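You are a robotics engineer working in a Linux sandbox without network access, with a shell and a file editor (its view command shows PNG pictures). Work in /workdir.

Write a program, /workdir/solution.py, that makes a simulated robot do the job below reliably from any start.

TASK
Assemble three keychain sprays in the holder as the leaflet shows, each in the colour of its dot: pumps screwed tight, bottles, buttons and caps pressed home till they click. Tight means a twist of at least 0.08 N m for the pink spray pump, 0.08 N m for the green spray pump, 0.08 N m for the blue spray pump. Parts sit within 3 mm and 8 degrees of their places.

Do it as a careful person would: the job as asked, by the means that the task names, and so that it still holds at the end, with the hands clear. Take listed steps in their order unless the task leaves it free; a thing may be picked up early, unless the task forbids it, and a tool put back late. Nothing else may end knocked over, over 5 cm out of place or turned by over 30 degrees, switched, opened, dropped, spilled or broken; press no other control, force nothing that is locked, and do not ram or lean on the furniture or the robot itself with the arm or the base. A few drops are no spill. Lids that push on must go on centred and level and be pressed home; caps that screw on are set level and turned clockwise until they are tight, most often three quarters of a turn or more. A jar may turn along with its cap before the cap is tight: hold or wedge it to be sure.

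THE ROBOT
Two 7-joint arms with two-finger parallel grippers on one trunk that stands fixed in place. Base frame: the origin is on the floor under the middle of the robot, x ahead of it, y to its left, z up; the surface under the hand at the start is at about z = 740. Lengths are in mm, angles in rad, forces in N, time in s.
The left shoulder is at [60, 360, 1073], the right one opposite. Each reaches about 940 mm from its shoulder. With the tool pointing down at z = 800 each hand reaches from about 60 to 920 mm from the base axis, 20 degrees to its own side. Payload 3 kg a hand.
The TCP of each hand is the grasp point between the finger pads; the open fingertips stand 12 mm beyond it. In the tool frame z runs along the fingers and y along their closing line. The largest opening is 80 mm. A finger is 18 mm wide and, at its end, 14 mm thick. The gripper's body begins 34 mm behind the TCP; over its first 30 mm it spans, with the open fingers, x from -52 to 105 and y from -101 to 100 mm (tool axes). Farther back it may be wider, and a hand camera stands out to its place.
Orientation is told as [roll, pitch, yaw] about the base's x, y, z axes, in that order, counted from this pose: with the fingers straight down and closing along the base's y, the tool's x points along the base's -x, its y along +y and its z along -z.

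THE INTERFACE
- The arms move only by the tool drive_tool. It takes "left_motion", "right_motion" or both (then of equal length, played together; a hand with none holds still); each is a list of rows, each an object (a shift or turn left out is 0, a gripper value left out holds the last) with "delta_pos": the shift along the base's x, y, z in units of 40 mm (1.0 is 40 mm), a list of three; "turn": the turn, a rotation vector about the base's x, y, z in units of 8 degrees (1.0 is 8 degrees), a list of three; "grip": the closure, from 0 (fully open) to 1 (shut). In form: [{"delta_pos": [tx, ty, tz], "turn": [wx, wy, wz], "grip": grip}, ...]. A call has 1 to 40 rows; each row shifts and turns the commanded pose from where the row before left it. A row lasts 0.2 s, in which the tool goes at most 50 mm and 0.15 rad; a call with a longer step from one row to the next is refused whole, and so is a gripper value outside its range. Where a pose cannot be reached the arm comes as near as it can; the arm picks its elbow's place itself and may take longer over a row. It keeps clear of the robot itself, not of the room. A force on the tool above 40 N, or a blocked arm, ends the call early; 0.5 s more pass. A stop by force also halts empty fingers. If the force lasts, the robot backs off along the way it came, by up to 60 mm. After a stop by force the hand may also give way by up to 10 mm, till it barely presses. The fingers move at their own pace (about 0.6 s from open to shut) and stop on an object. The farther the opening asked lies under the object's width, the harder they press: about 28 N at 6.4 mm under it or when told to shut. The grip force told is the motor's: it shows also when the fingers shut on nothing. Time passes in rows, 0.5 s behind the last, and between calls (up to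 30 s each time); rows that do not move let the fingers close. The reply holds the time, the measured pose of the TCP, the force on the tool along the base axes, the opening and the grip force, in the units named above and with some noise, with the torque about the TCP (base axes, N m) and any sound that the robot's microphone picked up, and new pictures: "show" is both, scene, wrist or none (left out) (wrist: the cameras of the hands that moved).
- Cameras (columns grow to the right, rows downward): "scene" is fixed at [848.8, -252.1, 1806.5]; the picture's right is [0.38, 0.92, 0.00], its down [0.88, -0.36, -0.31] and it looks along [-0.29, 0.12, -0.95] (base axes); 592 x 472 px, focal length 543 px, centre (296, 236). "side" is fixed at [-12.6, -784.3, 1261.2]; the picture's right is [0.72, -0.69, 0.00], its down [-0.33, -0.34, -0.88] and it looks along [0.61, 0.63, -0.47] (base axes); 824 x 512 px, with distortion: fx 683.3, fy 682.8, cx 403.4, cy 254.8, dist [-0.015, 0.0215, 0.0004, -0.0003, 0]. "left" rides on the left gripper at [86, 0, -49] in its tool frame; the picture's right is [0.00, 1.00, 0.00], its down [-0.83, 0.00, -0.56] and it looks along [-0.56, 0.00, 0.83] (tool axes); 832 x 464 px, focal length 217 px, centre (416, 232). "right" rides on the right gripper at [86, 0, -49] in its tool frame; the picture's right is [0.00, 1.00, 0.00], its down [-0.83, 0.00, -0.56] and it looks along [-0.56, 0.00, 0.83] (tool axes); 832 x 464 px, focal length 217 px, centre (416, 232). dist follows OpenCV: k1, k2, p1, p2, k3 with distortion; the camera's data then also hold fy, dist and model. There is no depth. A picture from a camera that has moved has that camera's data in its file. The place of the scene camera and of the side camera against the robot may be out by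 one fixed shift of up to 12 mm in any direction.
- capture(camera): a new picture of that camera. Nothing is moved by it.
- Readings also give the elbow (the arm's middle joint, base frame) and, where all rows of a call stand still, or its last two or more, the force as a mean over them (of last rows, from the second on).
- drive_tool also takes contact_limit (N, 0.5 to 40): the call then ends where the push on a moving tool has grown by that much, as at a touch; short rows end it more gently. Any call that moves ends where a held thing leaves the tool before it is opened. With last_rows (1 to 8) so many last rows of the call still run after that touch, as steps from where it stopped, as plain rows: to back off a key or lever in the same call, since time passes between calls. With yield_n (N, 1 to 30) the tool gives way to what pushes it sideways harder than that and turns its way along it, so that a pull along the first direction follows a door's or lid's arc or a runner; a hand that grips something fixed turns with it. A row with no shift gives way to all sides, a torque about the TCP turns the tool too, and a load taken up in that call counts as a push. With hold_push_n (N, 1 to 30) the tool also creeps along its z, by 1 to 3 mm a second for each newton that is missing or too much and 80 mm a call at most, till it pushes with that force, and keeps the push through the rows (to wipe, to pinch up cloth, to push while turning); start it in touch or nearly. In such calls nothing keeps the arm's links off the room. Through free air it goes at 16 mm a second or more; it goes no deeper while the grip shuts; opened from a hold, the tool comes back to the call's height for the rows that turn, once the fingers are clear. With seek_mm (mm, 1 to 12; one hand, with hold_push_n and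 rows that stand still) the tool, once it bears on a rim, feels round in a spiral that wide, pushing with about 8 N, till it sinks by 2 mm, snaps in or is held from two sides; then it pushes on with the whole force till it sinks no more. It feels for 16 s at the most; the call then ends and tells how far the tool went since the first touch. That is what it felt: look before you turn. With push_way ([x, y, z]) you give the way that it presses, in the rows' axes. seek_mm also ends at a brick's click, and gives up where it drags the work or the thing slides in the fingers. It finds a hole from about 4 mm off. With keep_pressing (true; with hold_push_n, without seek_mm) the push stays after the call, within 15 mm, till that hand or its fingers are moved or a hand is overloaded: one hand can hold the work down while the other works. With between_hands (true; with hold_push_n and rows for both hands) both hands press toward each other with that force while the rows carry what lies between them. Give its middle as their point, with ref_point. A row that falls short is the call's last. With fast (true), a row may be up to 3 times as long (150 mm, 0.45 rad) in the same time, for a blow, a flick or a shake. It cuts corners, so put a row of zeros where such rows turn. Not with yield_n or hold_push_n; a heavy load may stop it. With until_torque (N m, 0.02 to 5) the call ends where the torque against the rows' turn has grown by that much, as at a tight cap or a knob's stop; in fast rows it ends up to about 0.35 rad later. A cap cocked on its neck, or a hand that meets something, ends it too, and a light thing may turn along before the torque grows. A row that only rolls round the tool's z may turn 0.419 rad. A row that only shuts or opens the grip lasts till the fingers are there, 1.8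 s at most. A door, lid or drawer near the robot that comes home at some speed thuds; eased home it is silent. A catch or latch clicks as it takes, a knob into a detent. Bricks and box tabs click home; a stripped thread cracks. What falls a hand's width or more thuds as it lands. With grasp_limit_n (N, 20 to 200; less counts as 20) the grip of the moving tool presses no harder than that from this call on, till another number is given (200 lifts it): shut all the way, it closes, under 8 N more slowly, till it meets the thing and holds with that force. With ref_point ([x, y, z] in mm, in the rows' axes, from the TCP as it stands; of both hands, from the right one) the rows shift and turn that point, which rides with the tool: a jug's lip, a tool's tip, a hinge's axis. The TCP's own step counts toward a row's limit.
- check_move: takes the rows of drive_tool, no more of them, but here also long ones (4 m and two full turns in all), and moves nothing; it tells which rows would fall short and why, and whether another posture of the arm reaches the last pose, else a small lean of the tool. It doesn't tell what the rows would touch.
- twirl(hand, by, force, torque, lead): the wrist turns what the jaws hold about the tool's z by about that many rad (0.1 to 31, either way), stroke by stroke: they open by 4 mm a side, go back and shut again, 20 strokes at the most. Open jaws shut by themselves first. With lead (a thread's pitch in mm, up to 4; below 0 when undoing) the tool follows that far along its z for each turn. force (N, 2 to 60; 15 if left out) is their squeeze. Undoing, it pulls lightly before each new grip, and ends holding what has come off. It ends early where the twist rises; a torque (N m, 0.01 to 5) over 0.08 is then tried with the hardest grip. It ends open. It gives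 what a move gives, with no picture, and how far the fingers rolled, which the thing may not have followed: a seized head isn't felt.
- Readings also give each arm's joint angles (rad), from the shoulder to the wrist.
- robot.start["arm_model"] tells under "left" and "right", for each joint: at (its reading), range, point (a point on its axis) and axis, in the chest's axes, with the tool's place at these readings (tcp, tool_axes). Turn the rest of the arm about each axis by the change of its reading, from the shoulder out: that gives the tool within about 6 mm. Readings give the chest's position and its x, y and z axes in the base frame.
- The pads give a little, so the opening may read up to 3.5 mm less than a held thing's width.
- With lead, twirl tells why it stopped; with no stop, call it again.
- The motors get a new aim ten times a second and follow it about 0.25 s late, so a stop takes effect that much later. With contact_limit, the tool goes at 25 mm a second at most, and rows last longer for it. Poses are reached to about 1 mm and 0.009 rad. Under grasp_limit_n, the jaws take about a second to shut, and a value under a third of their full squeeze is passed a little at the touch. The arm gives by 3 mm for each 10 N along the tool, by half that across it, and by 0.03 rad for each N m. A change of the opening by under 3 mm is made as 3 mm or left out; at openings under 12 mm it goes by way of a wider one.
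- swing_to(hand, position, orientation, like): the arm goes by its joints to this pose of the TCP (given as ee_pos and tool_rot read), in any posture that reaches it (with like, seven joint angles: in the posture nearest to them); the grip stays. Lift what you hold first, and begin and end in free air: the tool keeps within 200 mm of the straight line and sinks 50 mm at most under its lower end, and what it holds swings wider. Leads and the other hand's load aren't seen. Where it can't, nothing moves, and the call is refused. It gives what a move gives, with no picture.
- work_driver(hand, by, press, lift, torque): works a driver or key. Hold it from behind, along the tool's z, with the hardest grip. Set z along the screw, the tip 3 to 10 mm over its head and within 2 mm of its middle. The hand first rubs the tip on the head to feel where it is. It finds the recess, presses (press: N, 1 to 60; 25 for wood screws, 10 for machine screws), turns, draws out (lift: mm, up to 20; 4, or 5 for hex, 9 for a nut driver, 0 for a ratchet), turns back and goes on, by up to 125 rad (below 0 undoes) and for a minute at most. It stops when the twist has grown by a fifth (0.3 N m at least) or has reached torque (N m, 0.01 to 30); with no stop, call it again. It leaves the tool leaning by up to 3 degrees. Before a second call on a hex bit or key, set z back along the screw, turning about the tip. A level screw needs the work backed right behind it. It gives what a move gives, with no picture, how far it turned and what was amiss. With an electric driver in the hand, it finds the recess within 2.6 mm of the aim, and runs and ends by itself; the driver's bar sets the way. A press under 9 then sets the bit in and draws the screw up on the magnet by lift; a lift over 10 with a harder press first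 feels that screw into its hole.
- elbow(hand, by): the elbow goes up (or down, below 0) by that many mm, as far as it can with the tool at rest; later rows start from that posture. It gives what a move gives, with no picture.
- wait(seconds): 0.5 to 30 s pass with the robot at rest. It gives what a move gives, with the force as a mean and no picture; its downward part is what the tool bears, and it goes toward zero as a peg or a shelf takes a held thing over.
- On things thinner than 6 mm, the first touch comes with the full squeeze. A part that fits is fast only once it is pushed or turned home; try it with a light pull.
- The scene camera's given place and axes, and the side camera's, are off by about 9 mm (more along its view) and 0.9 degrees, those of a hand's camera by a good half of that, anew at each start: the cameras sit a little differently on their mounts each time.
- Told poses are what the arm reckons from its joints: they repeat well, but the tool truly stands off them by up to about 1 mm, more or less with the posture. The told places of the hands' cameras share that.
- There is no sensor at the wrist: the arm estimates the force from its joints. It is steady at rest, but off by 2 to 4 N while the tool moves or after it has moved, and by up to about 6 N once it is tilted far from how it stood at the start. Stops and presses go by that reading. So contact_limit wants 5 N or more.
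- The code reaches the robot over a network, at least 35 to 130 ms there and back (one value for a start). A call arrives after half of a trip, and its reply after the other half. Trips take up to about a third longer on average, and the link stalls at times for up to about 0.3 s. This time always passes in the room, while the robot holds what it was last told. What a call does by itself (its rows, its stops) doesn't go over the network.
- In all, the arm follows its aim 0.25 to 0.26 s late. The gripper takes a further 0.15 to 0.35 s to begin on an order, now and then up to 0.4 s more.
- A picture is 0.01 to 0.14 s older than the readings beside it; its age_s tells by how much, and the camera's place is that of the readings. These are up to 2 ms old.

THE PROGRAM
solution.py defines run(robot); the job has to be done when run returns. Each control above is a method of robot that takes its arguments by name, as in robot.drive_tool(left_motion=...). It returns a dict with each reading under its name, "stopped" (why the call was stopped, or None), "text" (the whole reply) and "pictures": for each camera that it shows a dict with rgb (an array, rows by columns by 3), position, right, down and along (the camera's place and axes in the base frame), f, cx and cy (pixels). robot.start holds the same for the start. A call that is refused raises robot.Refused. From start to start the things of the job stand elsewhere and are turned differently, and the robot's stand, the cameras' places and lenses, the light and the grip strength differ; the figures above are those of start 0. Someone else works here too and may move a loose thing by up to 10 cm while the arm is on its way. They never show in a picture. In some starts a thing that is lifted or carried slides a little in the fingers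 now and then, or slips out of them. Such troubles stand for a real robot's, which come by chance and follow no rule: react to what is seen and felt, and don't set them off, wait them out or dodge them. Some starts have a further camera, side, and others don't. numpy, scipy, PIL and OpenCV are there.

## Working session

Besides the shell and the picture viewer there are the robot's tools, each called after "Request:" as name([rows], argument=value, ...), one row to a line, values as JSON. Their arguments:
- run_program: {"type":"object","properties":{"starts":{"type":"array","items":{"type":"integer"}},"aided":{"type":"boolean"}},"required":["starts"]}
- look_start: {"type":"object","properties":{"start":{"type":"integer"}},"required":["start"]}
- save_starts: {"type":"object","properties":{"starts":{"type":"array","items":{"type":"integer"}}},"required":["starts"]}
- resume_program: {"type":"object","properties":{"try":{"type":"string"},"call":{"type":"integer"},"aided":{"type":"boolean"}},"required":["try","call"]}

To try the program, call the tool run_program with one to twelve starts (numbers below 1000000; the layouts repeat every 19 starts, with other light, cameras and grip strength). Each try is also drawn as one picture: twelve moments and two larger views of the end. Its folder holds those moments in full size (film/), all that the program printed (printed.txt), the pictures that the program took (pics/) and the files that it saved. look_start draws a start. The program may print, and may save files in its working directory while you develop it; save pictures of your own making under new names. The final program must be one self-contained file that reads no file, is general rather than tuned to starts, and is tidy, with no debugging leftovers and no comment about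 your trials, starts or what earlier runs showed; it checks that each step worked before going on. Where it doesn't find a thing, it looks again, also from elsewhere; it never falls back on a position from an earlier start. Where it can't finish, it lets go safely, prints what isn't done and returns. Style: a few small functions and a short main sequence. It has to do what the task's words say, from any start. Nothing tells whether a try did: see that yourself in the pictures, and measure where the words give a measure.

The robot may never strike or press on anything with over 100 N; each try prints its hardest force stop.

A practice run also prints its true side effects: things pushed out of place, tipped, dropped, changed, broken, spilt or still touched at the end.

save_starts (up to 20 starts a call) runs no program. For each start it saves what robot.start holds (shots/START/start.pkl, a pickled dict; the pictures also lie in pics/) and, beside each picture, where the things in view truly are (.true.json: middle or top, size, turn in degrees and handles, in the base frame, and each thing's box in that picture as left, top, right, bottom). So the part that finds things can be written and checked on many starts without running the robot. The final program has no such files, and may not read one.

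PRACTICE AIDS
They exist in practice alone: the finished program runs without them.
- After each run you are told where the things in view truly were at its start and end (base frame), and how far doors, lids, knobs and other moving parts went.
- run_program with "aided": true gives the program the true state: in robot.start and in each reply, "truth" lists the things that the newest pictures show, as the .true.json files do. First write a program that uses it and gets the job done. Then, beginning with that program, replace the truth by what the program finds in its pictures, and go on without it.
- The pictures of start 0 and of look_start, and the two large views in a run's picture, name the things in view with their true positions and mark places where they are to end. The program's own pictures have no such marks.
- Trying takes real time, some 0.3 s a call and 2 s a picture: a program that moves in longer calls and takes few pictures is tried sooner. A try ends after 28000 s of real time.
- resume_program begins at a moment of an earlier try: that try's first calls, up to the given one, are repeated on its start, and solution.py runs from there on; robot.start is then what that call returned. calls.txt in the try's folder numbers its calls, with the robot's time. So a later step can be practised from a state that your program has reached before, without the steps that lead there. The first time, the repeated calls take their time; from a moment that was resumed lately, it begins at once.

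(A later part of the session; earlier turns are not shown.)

```bash
cd /workdir; for s in 214 215; do echo == $s; grep TRIAL runs/035_start$s/events.txt | sed 's/  */ /g' | cut -d' ' -f5- | cut -c1-190 | head -66; done
```

```text
== 214
A [1.9 -0.3] RIM L7.4 P6.9 dF[-2.8 1.6 6.5] P14 6.6 end [1.4 -0.3] Fend [-4.9 2.8 11.3] holder [0.1 -0.3] tilt 1 dz -13 t 7
B [1.9 -0.3] OK L7.0 P6.6 dF[-3.1 1.6 6.5] N0.1 dF[-2.0 1.2 4.1] end [0.5 0.5] Fend [-2.0 1.2 4.1] holder [-0.1 -0.8] tilt 1 dz -13 t 8
C [1.9 -0.3] OK L7.3 P7.0 dF[-3.0 1.8 6.4] C-0.0 end [1.3 -0.3] Fend [-2.0 2.4 6.3] holder [-0.1 1.1] tilt 1 dz -13 t 10
A [1.0 1.2] OK L6.4 P0.2 dF[-1.1 0.2 9.9] end [0.9 0.8] Fend [-1.1 0.2 9.9] holder [0.3 0.1] tilt 1 dz -13 t 6
B [1.0 1.2] OK L0.2 end [1.0 0.7] Fend [0.0 0.0 0.0] holder [-0.2 -0.2] tilt 0 dz -14 t 4
C [1.0 1.2] OK L7.0 P6.1 dF[-3.3 1.6 7.4] C0.1 end [1.1 0.9] Fend [0.0 -1.9 6.6] holder [0.4 1.1] tilt 1 dz -13 t 10
A [-2.0 -1.3] RIM L8.5 P8.0 dF[-1.4 3.5 8.3] P14 7.5 end [-0.7 -1.3] Fend [-2.4 5.1 12.1] holder [0.1 0.1] tilt 0 dz -13 t 7
B [-2.0 -1.3] RIM L8.1 P7.8 dF[0.9 1.3 7.9] N7.1 dF[-0.8 -0.3 8.1] N6.9 dF[1.2 1.2 7.3] end [-0.1 -0.6] Fend [1.2 1.2 7.3] holder [0.1 -0.9] tilt 0 dz -13 t 9
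C [-2.0 -1.3] RIM L7.8 P7.3 dF[-1.6 2.0 5.7] C6.7 end [0.0 -0.5] Fend [-0.3 2.2 5.5] holder [-0.3 0.1] tilt 1 dz -14 t 10
A [0.0 1.8] OK L6.7 P3.7 dF[0.2 -3.4 2.2] P14 -0.0 end [0.3 0.9] Fend [-4.0 -1.7 13.4] holder [-0.4 0.9] tilt 1 dz -13 t 8
B [0.0 1.8] OK L6.5 P-0.0 dF[-2.5 1.5 10.2] end [0.4 1.3] Fend [-2.5 1.5 10.2] holder [0.5 0.5] tilt 0 dz -13 t 6
C [0.0 1.8] OK L0.4 end [-0.4 1.7] Fend [0.0 0.0 0.0] holder [-0.4 0.2] tilt 0 dz -14 t 4
A [-0.1 -1.0] RIM L8.1 P7.6 dF[-1.1 3.6 6.2] P14 6.9 end [0.9 -0.0] Fend [-3.3 5.2 12.9] holder [0.2 -0.1] tilt 0 dz -14 t 7
B [-0.1 -1.0] OK L7.5 P7.1 dF[-2.3 2.0 6.4] N6.8 dF[0.3 2.0 7.2] N-0.1 dF[-2.2 1.8 7.7] end [-0.4 1.6] Fend [-2.2 1.8 7.7] holder [0.1 0.5] tilt 0 dz -13 t 9
C [-0.1 -1.0] RIM L8.1 P7.6 dF[-2.9 3.3 9.2] C6.4 end [0.7 -0.1] Fend [-1.8 3.3 9.2] holder [0.1 -0.5] tilt 0 dz -13 t 9
A [-2.6 0.1] RIM L7.9 P7.6 dF[2.1 0.7 5.5] P14 6.7 end [-1.2 -0.2] Fend [0.4 2.9 12.4] holder [0.0 0.1] tilt 1 dz -14 t 8
B [-2.6 0.1] OK L6.8 P5.3 dF[5.0 1.1 2.3] N-0.0 dF[-1.2 1.5 7.6] end [-0.8 0.2] Fend [-1.2 1.5 7.6] holder [0.1 -0.9] tilt 0 dz -13 t 8
C [-2.6 0.1] OK L7.3 P6.8 dF[-0.2 2.0 7.3] C-0.2 end [-1.6 0.4] Fend [-0.5 3.2 8.8] holder [-0.5 0.6] tilt 0 dz -13 t 10
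A [1.0 -0.7] RIM L10.1 P9.8 dF[-1.3 0.4 8.5] P14 9.7 end [1.8 -0.5] Fend [-2.6 0.9 12.6] holder [-0.0 -0.2] tilt 1 dz -13 t 7
B [1.0 -0.7] RIM L9.8 P9.7 dF[-2.7 1.4 6.4] N9.6 dF[2.8 -1.1 5.1] N9.6 dF[-0.2 -0.5 5.9] end [1.7 -1.1] Fend [-0.2 -0.5 5.9] holder [-0.2 0.4] tilt 0 dz -13 t 9
C [1.0 -0.7] RIM L9.6 P8.8 dF[-4.2 2.2 8.1] C8.1 end [0.1 -1.3] Fend [-5.1 0.6 7.0] holder [0.2 0.2] tilt 0 dz -14 t 9
A [1.5 -1.0] RIM L9.4 P8.9 dF[-4.1 1.4 7.1] P14 8.0 end [0.4 -1.4] Fend [-7.3 1.7 12.8] holder [0.0 0.5] tilt 0 dz -13 t 7
B [1.5 -1.0] RIM L9.6 P8.8 dF[-3.7 0.8 7.7] N7.6 dF[-2.0 -0.2 7.7] N7.3 dF[-0.4 -0.9 7.5] end [-0.5 -0.9] Fend [-0.4 -0.9 7.5] holder [-0.2 -0.3] tilt 0 dz -13 t 10
C [1.5 -1.0] RIM L9.9 P8.1 dF[-2.3 0.8 8.2] C7.6 end [0.3 -1.3] Fend [-4.1 -0.6 8.5] holder [0.2 -0.3] tilt 0 dz -13 t 9
A [1.6 1.3] RIM L8.8 P8.3 dF[-3.0 1.2 6.6] P14 7.9 end [0.6 1.3] Fend [-7.5 1.5 13.5] holder [0.2 -0.6] tilt 0 dz -14 t 7
B [1.6 1.3] RIM L8.5 P8.1 dF[-3.0 1.3 6.4] N7.3 dF[-3.0 -0.4 7.8] N6.5 dF[0.3 0.0 6.3] end [-0.7 1.0] Fend [0.3 0.0 6.3] holder [-0.2 1.9] tilt 1 dz -14 t 9
C [1.6 1.3] RIM L8.8 P8.4 dF[-3.9 2.0 8.7] C7.8 end [1.2 0.2] Fend [-4.5 1.2 6.7] holder [0.2 -1.0] tilt 0 dz -14 t 9
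A [1.9 0.6] RIM L9.5 P8.5 dF[-2.7 1.8 5.5] P14 7.9 end [1.2 -0.5] Fend [-6.9 2.0 12.3] holder [-0.2 -0.1] tilt 0 dz -14 t 7
B [1.9 0.6] RIM L8.6 P8.3 dF[-4.2 -0.3 6.6] N7.0 dF[-2.5 0.8 5.2] N6.2 dF[-2.3 1.1 4.8] end [-0.5 0.3] Fend [-2.3 1.1 4.8] holder [0.0 -0.9] tilt 0 dz -13 t 9
C [1.9 0.6] RIM L8.9 P8.4 dF[-3.8 1.6 8.4] C7.5 end [1.1 -0.4] Fend [-4.4 1.5 8.6] holder [0.2 1.0] tilt 0 dz -14 t 9
A [1.5 0.9] RIM L8.4 P7.9 dF[-2.8 1.6 6.6] P14 7.3 end [1.0 0.5] Fend [-6.2 2.7 12.6] holder [-0.1 0.2] tilt 0 dz -13 t 7
B [1.5 0.9] OK L7.6 P7.2 dF[-4.4 0.8 8.3] N3.0 dF[1.4 -0.7 -0.7] end [0.1 0.4] Fend [1.4 -0.7 -0.7] holder [-0.2 -1.0] tilt 0 dz -13 t 8
C [1.5 0.9] RIM L7.4 P7.1 dF[-5.1 0.6 9.0] C6.2 end [0.3 0.0] Fend [-3.8 0.5 6.9] holder [0.4 0.5] tilt 0 dz -14 t 9
A [2.1 -0.9] RIM L7.9 P7.2 dF[-3.8 1.2 6.4] P14 6.9 end [1.3 -0.9] Fend [-7.3 2.0 13.8] holder [-0.2 -0.9] tilt 0 dz -14 t 7
B [2.1 -0.9] RIM L8.0 P7.7 dF[-3.0 1.3 6.8] N7.7 dF[-1.7 0.4 8.5] N6.9 dF[-0.4 0.5 7.3] end [1.1 -0.5] Fend [-0.4 0.5 7.3] holder [0.2 0.3] tilt 1 dz -13 t 9
C [2.1 -0.9] RIM L8.3 P7.9 dF[-2.8 1.4 6.6] C7.3 end [1.6 -0.7] Fend [-3.7 -0.1 6.3] holder [-0.3 0.9] tilt 0 dz -13 t 10
A [0.2 -1.8] RIM L8.2 P7.7 dF[-1.8 1.6 6.5] P14 7.1 end [1.1 -1.1] Fend [-3.7 4.1 12.5] holder [0.1 -0.7] tilt 0 dz -13 t 7
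B [0.2 -1.8] OK L7.9 P7.4 dF[-1.3 2.2 6.1] N5.9 dF[0.7 3.3 3.2] N-0.3 dF[-1.4 0.5 8.9] end [-0.1 -0.1] Fend [-1.4 0.5 8.9] holder [0.1 -0.1] tilt 0 dz -13 t 10
C [0.2 -1.8] OK L8.2 P7.8 dF[-0.1 2.8 5.5] C-0.2 end [0.1 -0.2] Fend [-2.2 6.8 9.1] holder [-0.1 -0.4] tilt 0 dz -13 t 9
A [1.2 -0.1] OK L6.5 P5.2 dF[0.1 -0.4 0.7] P14 -0.2 end [0.2 -0.3] Fend [-5.1 1.7 13.2] holder [-0.1 -0.3] tilt 0 dz -13 t 7
B [1.2 -0.1] OK L7.2 P6.9 dF[-3.3 1.3 6.8] N-0.0 dF[-1.1 1.3 6.2] end [0.2 0.1] Fend [-1.1 1.3 6.2] holder [0.2 -0.0] tilt 0 dz -14 t 7
C [1.2 -0.1] OK L7.0 P6.6 dF[-2.9 0.9 6.9] C-0.1 end [1.1 -0.2] Fend [-3.8 0.4 7.9] holder [0.0 0.8] tilt 0 dz -14 t 9
A [0.7 -1.1] OK L6.8 P6.3 dF[-0.8 3.4 6.5] P14 -0.1 end [1.0 -0.6] Fend [-4.4 5.4 13.8] holder [-0.0 -0.4] tilt 1 dz -13 t 7
B [0.7 -1.1] OK L6.6 P-0.0 dF[-0.4 1.5 3.5] end [1.0 -0.6] Fend [-0.4 1.5 3.5] holder [-0.2 -0.3] tilt 0 dz -13 t 6
C [0.7 -1.1] OK L6.4 P6.0 dF[-2.4 2.5 6.9] C-0.1 end [0.8 -0.6] Fend [-1.6 1.6 7.0] holder [0.3 0.2] tilt 0 dz -13 t 10
== 215
A [0.2 1.0] RIM L7.5 P7.1 dF[-5.3 -5.7 10.7] P14 7.0 end [0.5 1.1] Fend [-7.2 -6.9 14.6] holder [-0.2 -0.2] tilt 0 dz -14 t 8
B [0.2 1.0] RIM L8.3 P7.2 dF[-2.3 -3.2 7.7] N6.8 dF[0.0 -2.5 7.3] N6.5 dF[-0.5 -1.1 7.1] end [0.1 0.3] Fend [-0.5 -1.1 7.1] holder [0.3 -0.1] tilt 0 dz -14 t 11
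C [0.2 1.0] RIM L7.3 P7.1 dF[-4.1 -2.8 7.4] C6.9 end [0.7 0.6] Fend [-4.2 -2.6 8.2] holder [-0.0 0.4] tilt 0 dz -15 t 10
A [2.1 0.4] RIM L8.0 P7.6 dF[-3.7 -1.8 7.4] P14 7.5 end [1.3 1.1] Fend [-6.7 -2.3 13.2] holder [0.2 -0.1] tilt 0 dz -14 t 8
B [2.1 0.4] RIM L8.5 P8.1 dF[-3.8 -1.1 6.9] N7.1 dF[-3.9 0.3 7.1] N6.6 dF[-2.5 -1.2 8.1] end [0.2 0.2] Fend [-2.5 -1.2 8.1] holder [-0.2 0.0] tilt 0 dz -14 t 10
C [2.1 0.4] RIM L8.5 P8.0 dF[-4.1 -1.6 6.5] C7.4 end [1.7 1.1] Fend [-7.0 -2.2 7.2] holder [0.0 0.4] tilt 0 dz -14 t 10
A [2.1 1.1] RIM L8.5 P8.2 dF[-3.9 -1.9 7.3] P14 8.0 end [2.3 1.4] Fend [-6.5 -3.9 12.9] holder [0.3 -0.3] tilt 0 dz -14 t 8
B [2.1 1.1] RIM L8.0 P7.6 dF[-4.0 -2.1 7.3] N7.4 dF[-0.7 -1.0 7.1] N7.0 dF[-1.0 0.6 7.8] end [0.9 0.5] Fend [-1.0 0.6 7.8] holder [0.0 0.2] tilt 0 dz -13 t 10
C [2.1 1.1] RIM L7.9 P7.7 dF[-4.3 -3.0 9.4] C7.5 end [1.9 1.3] Fend [-4.2 -2.9 9.4] holder [0.2 -0.1] tilt 0 dz -14 t 10
A [0.7 2.0] RIM L8.6 P7.9 dF[-3.8 -3.0 8.4] P14 7.4 end [1.6 1.3] Fend [-6.2 -4.9 14.0] holder [-0.1 0.2] tilt 0 dz -14 t 7
B [0.7 2.0] RIM L8.2 P7.8 dF[-1.9 -3.4 5.6] N7.7 dF[-1.3 -0.6 6.4] N7.0 dF[-1.1 -2.8 6.5] end [0.9 0.6] Fend [-1.1 -2.8 6.5] holder [-0.1 -0.1] tilt 0 dz -13 t 10
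C [0.7 2.0] RIM L8.6 P8.2 dF[-2.6 -2.7 7.0] C7.0 end [1.3 1.1] Fend [-4.3 -4.7 8.2] holder [0.3 0.3] tilt 0 dz -14 t 10
A [1.5 -1.2] RIM L7.8 P7.4 dF[-4.5 -0.9 7.6] P14 6.8 end [1.1 -0.1] Fend [-8.4 -3.3 14.9] holder [-0.0 -0.1] tilt 0 dz -14 t 8
B [1.5 -1.2] OK L6.9 P6.6 dF[-3.7 -0.4 7.4] N-0.1 dF[-2.7 -1.0 6.1] end [0.2 -0.8] Fend [-2.7 -1.0 6.1] holder [0.1 0.2] tilt 0 dz -14 t 8
C [1.5 -1.2] OK L7.3 P6.9 dF[-4.9 -1.5 9.1] C-0.0 end [0.8 -1.3] Fend [-5.5 -0.2 8.0] holder [0.1 -0.7] tilt 0 dz -14 t 10
A [1.2 0.0] RIM L7.2 P6.8 dF[-2.4 -1.5 5.7] P14 6.7 end [1.2 0.1] Fend [-6.0 -4.1 13.3] holder [0.0 0.4] tilt 0 dz -14 t 8
B [1.2 0.0] OK L6.9 P6.8 dF[-3.2 -2.0 7.6] N6.6 dF[-0.9 -1.1 6.9] N-0.0 dF[-1.7 -2.0 7.5] end [-0.3 -1.1] Fend [-1.7 -2.0 7.5] holder [-0.1 -0.4] tilt 0 dz -14 t 10
C [1.2 0.0] RIM L7.6 P7.3 dF[-4.4 -3.1 9.4] C6.5 end [0.8 -0.0] Fend [-3.9 -1.8 9.4] holder [0.3 0.1] tilt 0 dz -14 t 10
A [2.1 1.4] RIM L8.3 P8.2 dF[-2.4 -2.0 5.6] P14 8.1 end [2.3 1.7] Fend [-5.7 -4.4 13.0] holder [-0.0 0.1] tilt 0 dz -13 t 7
B [2.1 1.4] RIM L7.9 P7.7 dF[-2.5 -1.6 5.8] N7.5 dF[-0.9 -1.1 6.4] N6.5 dF[-0.2 -1.0 5.9] end [0.5 0.2] Fend [-0.2 -1.0 5.9] holder [0.0 -0.1] tilt 0 dz -15 t 10
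C [2.1 1.4] RIM L7.9 P7.7 dF[-3.4 -2.4 7.3] C7.2 end [1.8 1.2] Fend [-6.1 -3.1 6.6] holder [0.3 0.2] tilt 0 dz -14 t 10
A [1.0 1.7] RIM L8.2 P7.7 dF[-1.8 -4.3 7.9] P14 7.5 end [1.7 1.2] Fend [-2.9 -4.9 15.1] holder [-0.2 0.2] tilt 1 dz -14 t 8
B [1.0 1.7] OK L7.7 P7.3 dF[-2.6 -3.5 7.9] N6.9 dF[-0.6 -0.7 6.6] N0.1 dF[1.4 -1.5 3.3] end [-0.5 -0.2] Fend [1.4 -1.5 3.3] holder [-0.2 0.2] tilt 0 dz -13 t 10
C [1.0 1.7] RIM L8.3 P7.8 dF[-3.5 -2.8 8.9] C7.1 end [1.3 1.1] Fend [-3.2 -3.3 7.8] holder [0.5 -0.4] tilt 0 dz -14 t 10
A [-0.0 -2.1] OK L6.5 P-0.2 dF[0.0 2.2 5.1] end [-0.1 -1.0] Fend [0.0 2.2 5.1] holder [-0.2 -1.2] tilt 0 dz -14 t 6
A [-1.9 1.4] RIM L8.1 P7.4 dF[-2.4 -2.7 6.1] P14 6.6 end [-0.4 0.6] Fend [-3.0 -4.9 11.7] holder [-0.6 0.3] tilt 1 dz -14 t 8
B [-1.9 1.4] RIM L8.1 P7.6 dF[-2.1 -2.7 6.4] N7.2 dF[2.4 -1.1 5.5] N6.4 dF[0.9 0.5 1.5] end [-0.2 0.4] Fend [0.9 0.5 1.5] holder [-0.0 -0.1] tilt 1 dz -14 t 10
C [-1.9 1.4] OK L7.9 P7.4 dF[-2.1 -2.1 5.1] C2.1 end [-0.5 0.6] Fend [-0.2 -2.3 0.5] holder [-0.5 0.5] tilt 1 dz -14 t 10
A [-1.4 0.4] OK L0.3 end [-0.8 0.3] Fend [0.0 0.0 0.0] holder [0.0 -0.4] tilt 0 dz -13 t 5
B [-1.4 0.4] OK L6.9 P2.8 dF[2.3 0.3 -0.6] end [-0.7 0.7] Fend [2.3 0.3 -0.6] holder [-0.1 0.3] tilt 0 dz -14 t 6
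C [-1.4 0.4] OK L7.3 P3.9 dF[1.4 -2.0 -0.5] C0.2 end [0.2 0.5] Fend [-1.6 -4.3 5.8] holder [-0.3 0.4] tilt 1 dz -13 t 10
A [-1.0 -0.5] OK L0.6 end [-0.8 -0.4] Fend [0.0 0.0 0.0] holder [-0.8 -0.9] tilt 1 dz -13 t 5
B [-1.0 -0.5] OK L6.5 P0.4 dF[0.6 0.1 8.1] end [-0.3 -0.8] Fend [0.6 0.1 8.1] holder [-0.9 -0.6] tilt 1 dz -13 t 6
C [-1.0 -0.5] OK L7.0 P3.6 dF[2.1 -0.2 0.2] end [-0.5 -1.0] Fend [2.1 -0.2 0.2] holder [-0.5 -0.1] tilt 1 dz -13 t 6
A [1.6 -1.5] RIM L7.9 P7.4 dF[-2.9 -1.5 6.9] P14 6.7 end [0.7 -0.4] Fend [-6.9 -2.6 14.2] holder [-0.1 -0.1] tilt 0 dz -13 t 8
B [1.6 -1.5] OK L7.4 P7.0 dF[-3.6 -1.9 7.0] N6.4 dF[-0.6 1.6 6.2] N0.3 dF[-1.8 -0.8 6.2] end [0.1 -0.5] Fend [-1.8 -0.8 6.2] holder [0.1 -0.1] tilt 0 dz -13 t 10
C [1.6 -1.5] OK L7.6 P7.1 dF[-4.3 -1.7 7.7] C-0.0 end [1.2 -0.5] Fend [-3.9 0.0 8.1] holder [0.3 -0.4] tilt 0 dz -14 t 10
A [-0.2 -1.9] OK L6.4 P-0.0 dF[-1.2 -2.6 10.4] end [-0.0 -1.0] Fend [-1.2 -2.6 10.4] holder [-0.4 -1.1] tilt 1 dz -14 t 6
B [-0.2 -1.9] OK L6.7 P-0.1 dF[-2.7 0.2 11.1] end [-0.5 -1.5] Fend [-2.7 0.2 11.1] holder [-0.5 -1.6] tilt 1 dz -13 t 6
C [-0.2 -1.9] OK L6.6 P-0.0 dF[-0.4 1.7 9.3] end [0.2 -1.2] Fend [-0.4 1.7 9.3] holder [-0.4 -1.6] tilt 0 dz -14 t 6
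A [-0.6 0.9] OK L6.9 P6.5 dF[-2.2 -2.6 6.8] P14 -0.2 end [0.3 0.2] Fend [-3.4 -4.4 11.8] holder [0.0 0.2] tilt 0 dz -13 t 8
B [-0.6 0.9] OK L6.7 P3.5 dF[0.9 -0.2 0.4] end [-0.2 0.3] Fend [0.9 -0.2 0.4] holder [-0.5 0.1] tilt 0 dz -13 t 6
C [-0.6 0.9] OK L6.6 P-0.1 dF[-2.4 -2.6 2.8] end [-0.3 0.5] Fend [-2.4 -2.6 2.8] holder [0.2 0.1] tilt 0 dz -13 t 6
A [-0.8 1.0] OK L6.7 P6.5 dF[-1.4 -3.4 5.4] P14 -0.3 end [-0.4 0.3] Fend [-2.5 -4.6 10.5] holder [-0.6 0.6] tilt 0 dz -13 t 8
B [-0.8 1.0] OK L6.2 P-0.5 dF[-2.3 -3.1 8.4] end [-0.4 0.7] Fend [-2.3 -3.1 8.4] holder [-0.1 0.3] tilt 1 dz -13 t 6
C [-0.8 1.0] OK L6.9 P6.3 dF[-1.3 -1.9 8.4] C-0.4 end [-0.1 0.3] Fend [-2.9 -3.5 7.3] holder [-0.2 -0.1] tilt 1 dz -12 t 10
A [-1.1 0.5] OK L6.1 P-0.2 dF[-0.2 -2.6 6.9] end [-0.4 0.4] Fend [-0.2 -2.6 6.9] holder [-0.5 0.1] tilt 0 dz -13 t 6
B [-1.1 0.5] OK L5.8 P-0.2 dF[-3.2 -2.3 10.3] end [-0.7 0.4] Fend [-3.2 -2.3 10.3] holder [0.2 0.1] tilt 0 dz -13 t 6
C [-1.1 0.5] OK L-0.1 end [-0.9 0.2] Fend [0.0 0.0 0.0] holder [-0.1 0.1] tilt 0 dz -13 t 5
A [-2.3 -0.3] OK L6.7 P2.2 dF[3.4 0.8 2.8] end [-0.8 0.3] Fend [3.4 0.8 2.8] holder [-1.1 -0.2] tilt 0 dz -13 t 6
B [-2.3 -0.3] OK L7.5 P6.7 dF[-0.5 -1.1 8.2] N6.3 dF[3.1 1.0 7.2] N-0.1 dF[-1.7 -3.5 10.2] end [-0.3 -1.0] Fend [-1.7 -3.5 10.2] holder [-1.0 -0.6] tilt 0 dz -13 t 10
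C [-2.3 -0.3] OK L6.9 P6.4 dF[-1.1 -2.6 8.6] C-0.4 end [-0.4 0.1] Fend [0.3 -3.8 9.2] holder [-1.3 -0.4] tilt 1 dz -14 t 10
A [1.1 0.6] OK L6.0 P-0.2 dF[-2.2 -3.3 5.2] end [1.0 0.1] Fend [-2.2 -3.3 5.2] holder [-0.1 0.2] tilt 0 dz -13 t 6
B [1.1 0.6] OK L6.5 P6.2 dF[-2.4 -2.1 5.8] N-0.4 dF[-2.4 -1.7 7.6] end [0.3 0.2] Fend [-2.4 -1.7 7.6] holder [-0.0 0.2] tilt 0 dz -13 t 8
C [1.1 0.6] RIM L6.6 P6.4 dF[-3.3 -2.5 7.7] C6.2 end [1.1 0.7] Fend [-3.9 -3.0 7.4] holder [0.2 0.1] tilt 0 dz -14 t 10
A [1.6 -1.2] OK L6.9 P6.5 dF[-2.2 -1.2 5.6] P14 -0.6 end [1.2 -0.5] Fend [-3.7 -3.1 12.4] holder [0.0 0.1] tilt 0 dz -13 t 8
B [1.6 -1.2] OK L6.8 P6.5 dF[-4.7 -0.7 6.8] N0.6 dF[-0.2 1.7 0.3] end [0.9 -0.9] Fend [-0.2 1.7 0.3] holder [0.2 -0.5] tilt 0 dz -13 t 8
C [1.6 -1.2] RIM L7.0 P6.7 dF[-4.1 -2.3 7.8] C6.1 end [1.7 -0.9] Fend [-4.0 -1.5 7.2] holder [-0.1 0.1] tilt 0 dz -13 t 10
A [-0.3 -2.2] OK L6.3 P6.1 dF[-1.6 1.1 7.4] P14 -0.4 end [0.5 -1.0] Fend [-4.6 -1.2 13.4] holder [-0.5 -1.4] tilt 0 dz -13 t 8
B [-0.3 -2.2] OK L-0.2 end [0.0 -1.0] Fend [0.0 0.0 0.0] holder [-0.5 -0.7] tilt 0 dz -12 t 5
C [-0.3 -2.2] OK L6.5 P-0.2 dF[3.2 2.7 2.7] end [0.2 -1.5] Fend [3.2 2.7 2.7] holder [-0.5 -1.0] tilt 0 dz -13 t 6
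A [2.2 0.4] RIM L7.4 P6.9 dF[-4.2 -0.6 7.4] P14 6.4 end [1.7 0.7] Fend [-8.1 -3.1 15.1] holder [-0.2 0.3] tilt 0 dz -12 t 8
B [2.2 0.4] RIM L7.3 P7.0 dF[-3.4 -2.9 7.4] N6.8 dF[-2.2 0.0 7.9] N6.4 dF[0.1 -0.5 8.9] end [1.4 0.5] Fend [0.1 -0.5 8.9] holder [0.1 0.0] tilt 0 dz -13 t 10
C [2.2 0.4] RIM L6.9 P6.6 dF[-4.0 -2.3 7.5] C6.2 end [1.6 0.6] Fend [-6.3 -3.6 9.0] holder [0.1 0.1] tilt 0 dz -13 t 10
A [1.3 -0.3] OK L-0.3 end [0.9 -0.2] Fend [0.0 0.0 0.0] holder [0.1 -0.1] tilt 0 dz -13 t 5
B [1.3 -0.3] OK L-0.4 end [0.7 -0.4] Fend [0.0 0.0 0.0] holder [0.1 0.0] tilt 0 dz -13 t 5
```

```bash
cd /workdir; cat src/h_work.py; cat t_bump.py
```

```text
# ------------------------------------------------------------------ handling a part

def clear_of_floor(arm):
    """Where the fingertips are very low, feel for the floor and keep just over it, so that they do not rub on it."""
    if room([arm.tool], arm.width, arm.bench.floor, 2) < 2:
        arm.line(shift(z=-8) @ arm.tool, 10, contact_limit=6)
        arm.line(shift(z=1) @ arm.tool)


def close_in(arm, goal):
    """Bring the open hand round a part, gently, and give up if it meets something on the way."""
    arm.line(goal @ shift(z=-APPROACH + 12))
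    if not arm.creep(goal):
        raise Trouble(f'the {arm.name} hand met something')
    clear_of_floor(arm)


def bring_out(arm, way):
    """Carry the part just taken into the open; if it catches on something or the arm falls short, put it back."""
    way, part = [arm.tool] + way, arm.part
    arm.line(way[1], 70)
    for done, T in enumerate(way[2:], 2):
        if not arm.creep(T):
            for back in way[:done][::-1]:
                arm.creep(back)
            arm.let_go()
            raise Trouble(f'the {part} could not be brought out')


def take(arm, part, grasp, views):
    """Pick the part up, after a last look from just over it."""
    bench = arm.bench
    bench.other(arm).park()
    arm.grip(grasp.opening)
    arm.swing(part.pose @ grasp.reach @ shift(z=-APPROACH))
    view = arm.look()
    if not is_there(bench, part, [view]):
        raise Trouble(f'the {part} has been moved')
    settle(bench, part, views + [view])
    tool = part.pose @ grasp.reach
    way = way_out(arm, part, tool, grasp)
    close_in(arm, tool)
    width = TUBE if grasp.use == 'pass' and part.kind is PUMP else part.kind.width
    x, _, z = apply(inv(tool), arm.tool[:3, 3])
    arm.pinch(part, grasp.hold @ shift(x, 0, z), *((0, grasp.opening - 5) if grasp.use == 'move' else (width, width)))
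    bring_out(arm, way or [tool @ shift(z=-14), tool @ shift(z=-APPROACH)])


def hand_over(giver):
    """Pass the held part to the other hand, which takes it from its top."""
    part, taker = giver.part, giver.bench.other(giver)
    for _ in range(3):
        place = meeting(giver, part, giver.hold)
        if place is None:
            raise Trouble(f'there is no room to pass the {part} on')
        give, hold = place
        giver.swing(give)
        taker.grip(part.kind.width + 10)
        taker.swing(give @ inv(giver.hold) @ hold @ shift(z=-APPROACH - 10))
        if measure_hold(giver, [giver.look(), taker.look()]) < 5:
            break
        taker.park()
    hold = (meeting(giver, part, giver.hold) or place)[1]
    goal = giver.tool @ inv(giver.hold) @ hold
    close_in(taker, goal)
    taker.pinch(part, hold @ shift(z=(inv(goal) @ taker.tool)[2, 3]), part.kind.width, part.kind.width)
    giver.let_go()
    for arm in giver, taker:
        arm.line(arm.tool @ shift(z=-APPROACH))
    giver.park()
    return taker


def handy(bench, part, where):
    """Whether the part, lying so, could be taken squarely when its turn comes and the stacks have grown."""
    poses = [other.pose for other in bench.parts]
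    for other in bench.parts:
        if KINDS.index(other.kind) <= KINDS.index(part.kind):
            other.pose = where if other is part else bench.seat(other)
    possible = any(plans(bench, part, [grasp for grasp in square_options(bench, part) if grasp.cost < 5]))
    for other, T in zip(bench.parts, poses):
        other.pose = T
    return possible


def free_places(arm):
    """Poses in which the held part could rest on the mat, the roomiest first."""
    bench, kind = arm.bench, arm.part.kind
    spots = apply(bench.origin, np.mgrid[-130:50:15, -360:361:15, -19:-18].reshape(3, -1).T)
    tall = bench.screens + [s for part in bench.parts for s in moved(bench.seat(part), part.kind.solids)]
    merit = (np.minimum(distance(spots + (0, 0, 10), bench.things()), 70) + 0.4 * np.minimum(distance(spots, tall), 110)
             - 0.04 * np.abs(spots[:, 1] - arm.side * 170))
    attitudes = [resting(kind, T @ inv(arm.hold)) for T in (arm.tool, DOWN)] + [spin(y=45) @ DOWN @ inv(arm.hold)]
    for attitude in attitudes:
        attitude[:3, 3] = 0
        points, left = apply(attitude, skin(kind.solids, 3)), merit.copy()
        lifted = shift(*-(points.min(0) + points.max(0))[:2] / 2, -points[:, 2].min()) @ attitude
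        for _ in range(6 * ((attitude @ arm.hold)[2, 2] < -0.55)):
            spot = spots[np.argmax(left)]
            left[norm(spots - spot, axis=1) < 50] = -np.inf
            poses = shift(*spot) @ spin(z=np.arange(0, 360, 30)) @ lifted
            yield from sorted(poses, key=lambda T: arm.bother(T @ arm.hold) - 0.5 * T[0, 2])


def has_room(arm, where, margin):
    """Whether the held part can be lowered straight to a pose, and the hand then be drawn back."""
    way, things, opening = shift(z=np.arange(4, 60, 11)) @ where, arm.bench.things(), min(arm.width + 12, 80)
    return (gap_to(apply(way, skin(arm.part.kind.solids, 5)), things).min() > margin and
            room(way @ arm.hold, opening, things) > 0.6 * margin and
            can_reach(arm, arm.part, way[0] @ arm.hold, opening))


def over_free_place(arm):
    """Bring the held part over a free spot, if possible one from which it can be taken well; return its pose there."""
    def places(margin):
        return islice((T for T in free_places(arm) if has_room(arm, T, margin)), 16)

    roomy = list(places(12))
    for where in chain((T for T in roomy if handy(arm.bench, arm.part, T)), roomy, places(4)):
        with suppress(NoWay):
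            arm.swing(shift(z=55) @ where @ arm.hold)
            return where
    raise Trouble(f'there is no room to put the {arm.part} down')


def set_down(arm):
    goal = over_free_place(arm) @ arm.hold
    arm.line(shift(z=20) @ goal)
    lower(arm, goal, 1.5)
    where = arm.tool @ inv(arm.hold)
    clear_of_floor(arm)
    arm.part.pose = where
    arm.let_go()
    arm.line(arm.tool @ shift(z=-APPROACH))


def pick(bench, part, squarely=True):
    """Measure the part and take it, or else a neighbour that is in the way: the arm, and what its grasp is good for."""
    arm = bench.nearest_arms(part)[0]
    views = inspect(arm, part)
    for options in [square_options] * (squarely and orient(arm, part, views)) + [loose_options]:
        for taker, grasp in islice(plans(bench, part, options(bench, part)), 8):
            with suppress(NoWay):
                take(taker, part, grasp, views)
                return taker, grasp.use
    loose = [other for other in bench.parts if other is not part and not other.fitted and other.pose is not None]
    if not (squarely and loose):
        raise Trouble(f'there is no way to take the {part}')
    return pick(bench, min(loose, key=lambda other: distance(part.pose[None, :3, 3], other.solids())[0]), False)


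def fetch(bench, part):
    """Get the part into a hand that holds it from its top, and return that arm."""
    for _ in range(5):
        arm, use = pick(bench, part)
        if use != 'move':
            return hand_over(arm) if use == 'pass' else arm
        set_down(arm)
    raise Trouble(f'the {part} could not be brought upright')


# ------------------------------------------------------------------ fitting a part

TORQUE = 0.14       # N m, well over what counts as tight
PITCH, THREAD = 3, 6
TUBE_ENTERS = 30    # a pump that stops higher over its seat has not got its tube into the bottle


def lower(arm, goal, beyond=5):
    """Lower the hand till it touches, and tell how far over the goal it then is."""
    if (arm.tool - goal)[2, 3] < 14 or not arm.line(shift(z=12) @ goal, 15, contact_limit=6):
        arm.line(shift(z=-beyond) @ goal, 10, contact_limit=6)
    return (arm.tool - goal)[2, 3]


def push(arm, force):
    arm.drive([{}] * 6, hold_push_n=force, push_way=[0, 0, -1])


def press(arm, clicks, forces):
    """Push down harder and harder till there has been a click, and tell whether there has."""
    for force in forces:
        if arm.bench.clicks == clicks:
            push(arm, force)
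    return arm.bench.clicks > clicks


def feel_in(arm, goal, rise):
    """Lower the part onto its seat and press it; on a rim, feel round, then try a little aside. Tell if it is on."""
    kind, clicks = arm.part.kind, arm.bench.clicks

    def height():
        return (arm.tool - goal)[2, 3]

    def on_rim():
        return height() > kind.rim and arm.bench.clicks == clicks

    for x, y in ((0, 0), (1.7, 0), (-1.7, 0), (0, 1.7), (0, -1.7), (3.4, 0), (-3.4, 0)):
        aim = shift(*goal[:2, :2] @ (x, y)) @ goal
        if x or y:
            clear = 4 + max(height(), kind.rim + 2, rise * (height() > TUBE_ENTERS))
            arm.line(shift(z=clear - height()) @ arm.tool, 30)
            arm.line(shift(z=clear) @ aim, 30)
        if lower(arm, aim) < TUBE_ENTERS and on_rim() and not (x or y):
            push(arm, 8)
            if on_rim():
                arm.drive([{}] * 3, hold_push_n=8, seek_mm=4)
        if not on_rim() and (press(arm, clicks, kind.pushes) or kind not in (BUTTON, CAP)):
            return True
    return False


def put_on(arm):
    """Bring the held part over its stack, see how it sits in the fingers, and tell whether it then goes on."""
    bench, part = arm.bench, arm.part
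    stack = [s for other in bench.under(part) for s in other.solids()]
    rise = hull(bench.screens[0], *stack)[:, 2].max() - hull(*moved(bench.seat(part), part.kind.solids))[:, 2].min()

    def goal():
        seat = best_seat(arm, part, arm.hold)
        if seat is None:
            raise Trouble(f'the {part} cannot be brought to its seat')
        return seat @ arm.hold

    arm.swing(shift(z=rise + 35) @ goal())
    for _ in range(2):
        view = arm.look()
        measure_hold(arm, [view] + (side_views(arm) if part.kind in (BOTTLE, PUMP) else []))
        track_holder(bench, [view])
        arm.swing(shift(z=rise + 12) @ (aim := goal()))
        if feel_in(arm, aim, rise):
            return True
        arm.line(shift(z=rise + 35) @ aim, 60)
    return False


def press_with_fingertips(arm, part):
    """Press the top of a stack, and tell whether it has clicked or is right down."""
    top = hull(*part.solids())[:, 2].max()
    goal, clicks = shift(*part.pose[:2, 3], top + 12) @ spin(z=heading(-arm.tool[:3, 0])) @ DOWN, arm.bench.clicks
    arm.grip(0)
    arm.line(shift(z=15) @ goal)
    lower(arm, goal)
    home = press(arm, clicks, (12, *BOTTLE.pushes)) or (arm.tool - goal)[2, 3] < 1
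    arm.line(shift(z=45) @ goal)
    return home


def peel_off(arm, part):
    """A bottle's wall may cling to an open pad, which would lift it; rolling the hand both ways frees it."""
    here = shift(z=2) @ arm.tool
    for roll in (15, 18, 20):
        if not clings(arm, part):
            break
        arm.follow([arm.reading('joint angles')], here)
        for turn in (roll, -roll, 0):
            arm.line(here @ spin(z=turn))


def screw_tight(arm, part):
    """Grip the pump anew, upright, and turn it till it is tight and down its thread; if it won't go, undo it again."""
    goal = shift(*part.pose[:2, 3], part.pose[2, 3] + part.kind.tips + 12) @ spin(z=heading(-arm.tool[:3, 0])) @ DOWN
    arm.line(shift(z=THREAD) @ goal, 30)
    reply = arm.call('twirl', hand=arm.name, by=31, force=20, torque=TORQUE, lead=PITCH)
    if 'twist' in (reply['stopped'] or '') and reply['fingers rolled'] > 1.6 * np.pi * THREAD / PITCH:
        return True
    arm.call('twirl', hand=arm.name, by=-16, force=30, lead=-PITCH)
    arm.grip(part.kind.width + 12)
    return False


def check_seat(arm, part):
    view = arm.look()
    track_holder(arm.bench, [view])
    part.pose = arm.bench.seat(part)
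    if not is_there(arm.bench, part, [view]):
        raise Trouble(f'the {part} is not on its seat')


def bearing(arm, part):
    """How far from the dot a seated collar's ring or button's nozzle points; a quarter turn if it is hidden."""
    view = arm.look()
    if part.kind is COLLAR:
        return key_ring(part, view)
    turn, seen = nozzle(arm.bench, part, view)
    return turn if seen else 90


def stroke(part, turn):
    """The hand's rolls before and after it turns back a part that points so far off; they keep it clear of a tab."""
    step, tab = np.clip(turn, -70, 70), turn - 180 * np.sign(turn) * (abs(turn) > 120)
    start = np.clip(step / 2, tab - 20, tab + 20) if part.kind is COLLAR else step / 2
    return start, start - step


def turn_to_dot(arm, part):
    """Turn a seated collar or button to the dot; going a little too far and back leaves the stack straight."""
    def tool(turn=0, height=0):
        return part.pose @ from_top(part.kind.tips + height, 180 + turn)

    arm.grip(part.kind.width + 12)
    arm.swing(tool(height=50))
    for _ in range(8):
        arm.line(tool(height=20))
        turn = bearing(arm, part)
        if abs(turn) < 4:
            break
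        start, end = stroke(part, turn)
        arm.line(tool(start, 20))
        if arm.creep(tool(start)):
            arm.grip(0)
            arm.line(tool(end - 2 * np.sign(turn)))
            arm.line(tool(end))
            arm.let_go()
        arm.line(shift(z=20) @ arm.tool)
    else:
        print(f'Not done: the {part} was not seen to point at its dot')
    arm.line(tool(height=50))


def turn_over(arm):
    """Take the held part to be upside down, and let the other hand take it by its lower end."""
    arm.hold = spin(x=180) @ arm.hold
    return hand_over(arm)


def fit_part(arm):
    """Put the held part on its stack and make it fast; press again while a click is missing or has been undone."""
    bench, part, clicks = arm.bench, arm.part, arm.bench.clicks
    if not (put_on(arm) or part.kind is CAP and put_on(arm := turn_over(arm))):
        raise Trouble(f'the {part} does not go on')
    arm.let_go()
    part.pose = bench.seat(part)
    if part.kind is BOTTLE:
        peel_off(arm, part)
    part.fast = screw_tight(arm, part) if part.kind is PUMP else bench.clicks > clicks
    arm.line(shift(z=50) @ arm.tool)
    earlier_clicks = sum(bool(other.fitted and other.kind.pushes) for other in bench.parts)
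    if part.kind.pushes and bench.clicks - bench.pops <= earlier_clicks:
        part.fast |= press_with_fingertips(arm, part)
    if not part.fast and (part.kind.pushes or part.kind is PUMP):
        raise Trouble(f'the {part} is not fast')
    check_seat(arm, part)
    part.fitted = True
    if part.kind.faces_dot:
        turn_to_dot(arm, part)
    elif part.kind is PUMP:     # the screwing may have turned the collar
        turn_to_dot(arm, bench.under(part)[-2])


# ------------------------------------------------------------------ the job

def back_off(arm):
    """Free the hand: draw it back along its fingers, put down what it holds, and park it."""
    if arm.part is None and arm.width < 12:
        arm.grip(14)
    if room([arm.tool], arm.width, arm.bench.obstacles(arm), 30) < 30:
        arm.line(arm.tool @ shift(z=-APPROACH - 15), 60)
    if arm.part:
        set_down(arm)
    arm.park()


def next_step(bench):
    """Clear one part out of a corner that the stacks would shut, or else fit the next one."""
    loose = [part for part in bench.parts if not part.fitted]
    due = [part for part in loose if part.kind is loose[0].kind and part.pose is not None]
    if not due:
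        raise Trouble(f'the {loose[0]} was not found')
    for part in loose:
        if part.pose is not None and part.chances:
            part.chances -= 1
            if not handy(bench, part, part.pose):
                set_down(pick(bench, part, squarely=False)[0])
            part.chances = 0
    part = next((part for part in due if any(plans(bench, part, square_options(bench, part)))), due[0])
    fit_part(fetch(bench, part))


def attempt(bench, step, *arguments):
    try:
        step(*arguments)
    except (Trouble, bench.robot.Refused, ValueError) as trouble:
        print(f'Trouble: {trouble}')


def assemble(bench):
    survey(bench)
    for _ in range(2 * len(bench.parts)):
        if not all(part.fitted for part in bench.parts):
            next_step(bench)


def run(robot):
    bench = Bench(robot)
    for _ in range(20):
        if not any(arm.part for arm in bench.arms):
            attempt(bench, assemble, bench)
        for arm in sorted(bench.arms, key=lambda arm: arm.part is not None):
            attempt(bench, back_off, arm)
        if all(part.fitted for part in bench.parts):
            return
    print('Not done:', ', '.join(str(part) for part in bench.parts if not part.fitted))
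# practice only: compare ways to get a bumper off the chamfer
def assemble(bench):
    survey(bench)
    part=next(p for p in bench.parts if p.kind is BUMPER and any(g.use=='fit' for _,g in islice(plans(bench,p,square_options(bench,p)),1)))
    arm=fetch(bench,part); rng=np.random.default_rng(int(arm.tool[0,3]))
    seat=best_seat(arm,part,arm.hold); rel=inv(bench.holder)@seat
    goal=lambda:bench.holder@rel@arm.hold
    arm.swing(shift(z=40)@goal())
    def dots():
        v=arm.look(); out={}
        for c,(x,y,_) in bench.dots.items():
            d=apply(bench.holder,(x,y,0)); px=dot_pixel(v,c,d,12,moved(arm.tool,arm.load()))
            if px is not None: out[c]=v.on_level(px,d[2])[:2]
        track_holder(bench,[v]); return out
    D=dots(); off0=np.zeros(2); ends=[]
    for i in range(45):
        if i%3==0:
            a=rng.uniform(0,360); off=spin(z=a)[:2,0]*rng.uniform(1.0,2.6)
        how='ABC'[i%3]; g=goal(); aim=shift(*off)@g; t0=_G['r'].t
        arm.line(shift(z=20)@aim,60)
        h=lambda:(arm.tool-g)[2,3]
        F=lambda:arm.reading('contact_force')
        log=[]; lower(arm,aim); log.append(f'L{h():.1f}'); f0=F()
        if h()>3.6:
            push(arm,8); log.append(f'P{h():.1f} dF{_f((F()-f0))}')
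            if how=='A' and h()>3.6: push(arm,14); log.append(f'P14 {h():.1f}')
            for k in range(2):
                if how=='B' and h()>3.6:
                    d=(F()-f0)*(1,1,0); d*=1.2/norm(d)
                    arm.drive([{'delta_pos':(d/40).tolist()}]+[{}]*6,hold_push_n=8,push_way=[0,0,-1]); log.append(f'N{h():.1f} dF{_f((F()-f0))}')
            if how=='C' and h()>3.6:
                pts=np.r_[[(0,0,0)],1.6*spin(z=np.arange(0,361,30))[:,:3,0],[(0,0,0)]]
                arm.drive([{'delta_pos':(d/40).tolist()} for d in np.diff(pts,axis=0)]+[{}]*3,hold_push_n=8,push_way=[0,0,-1]); log.append(f'C{h():.1f}')
        end=(arm.tool-g)[:2,3]; ok=h()<3.6; fe=F()-f0; t=_G['r'].t-t0
        arm.line(shift(z=14)@arm.tool,40); arm.line(shift(z=40)@g,60)
        E=dots(); mv=[E[c]-D[c] for c in E if c in D]; D=E
        tr=_G['truth'].get(part.colour+' bottle bumper',{})
        _ev('TRIAL',how,_f(off),'OK' if ok else 'RIM',*log,'end',_f(end),'Fend',_f(fe),'holder',_f(np.mean(mv,0)) if mv else '?','tilt',tr.get('tilt'),'dz',f"{tr['centre'][2]-arm.tool[2,3]:.0f}" if tr else '',f't {t:.0f}')
    raise RuntimeError('done')
```

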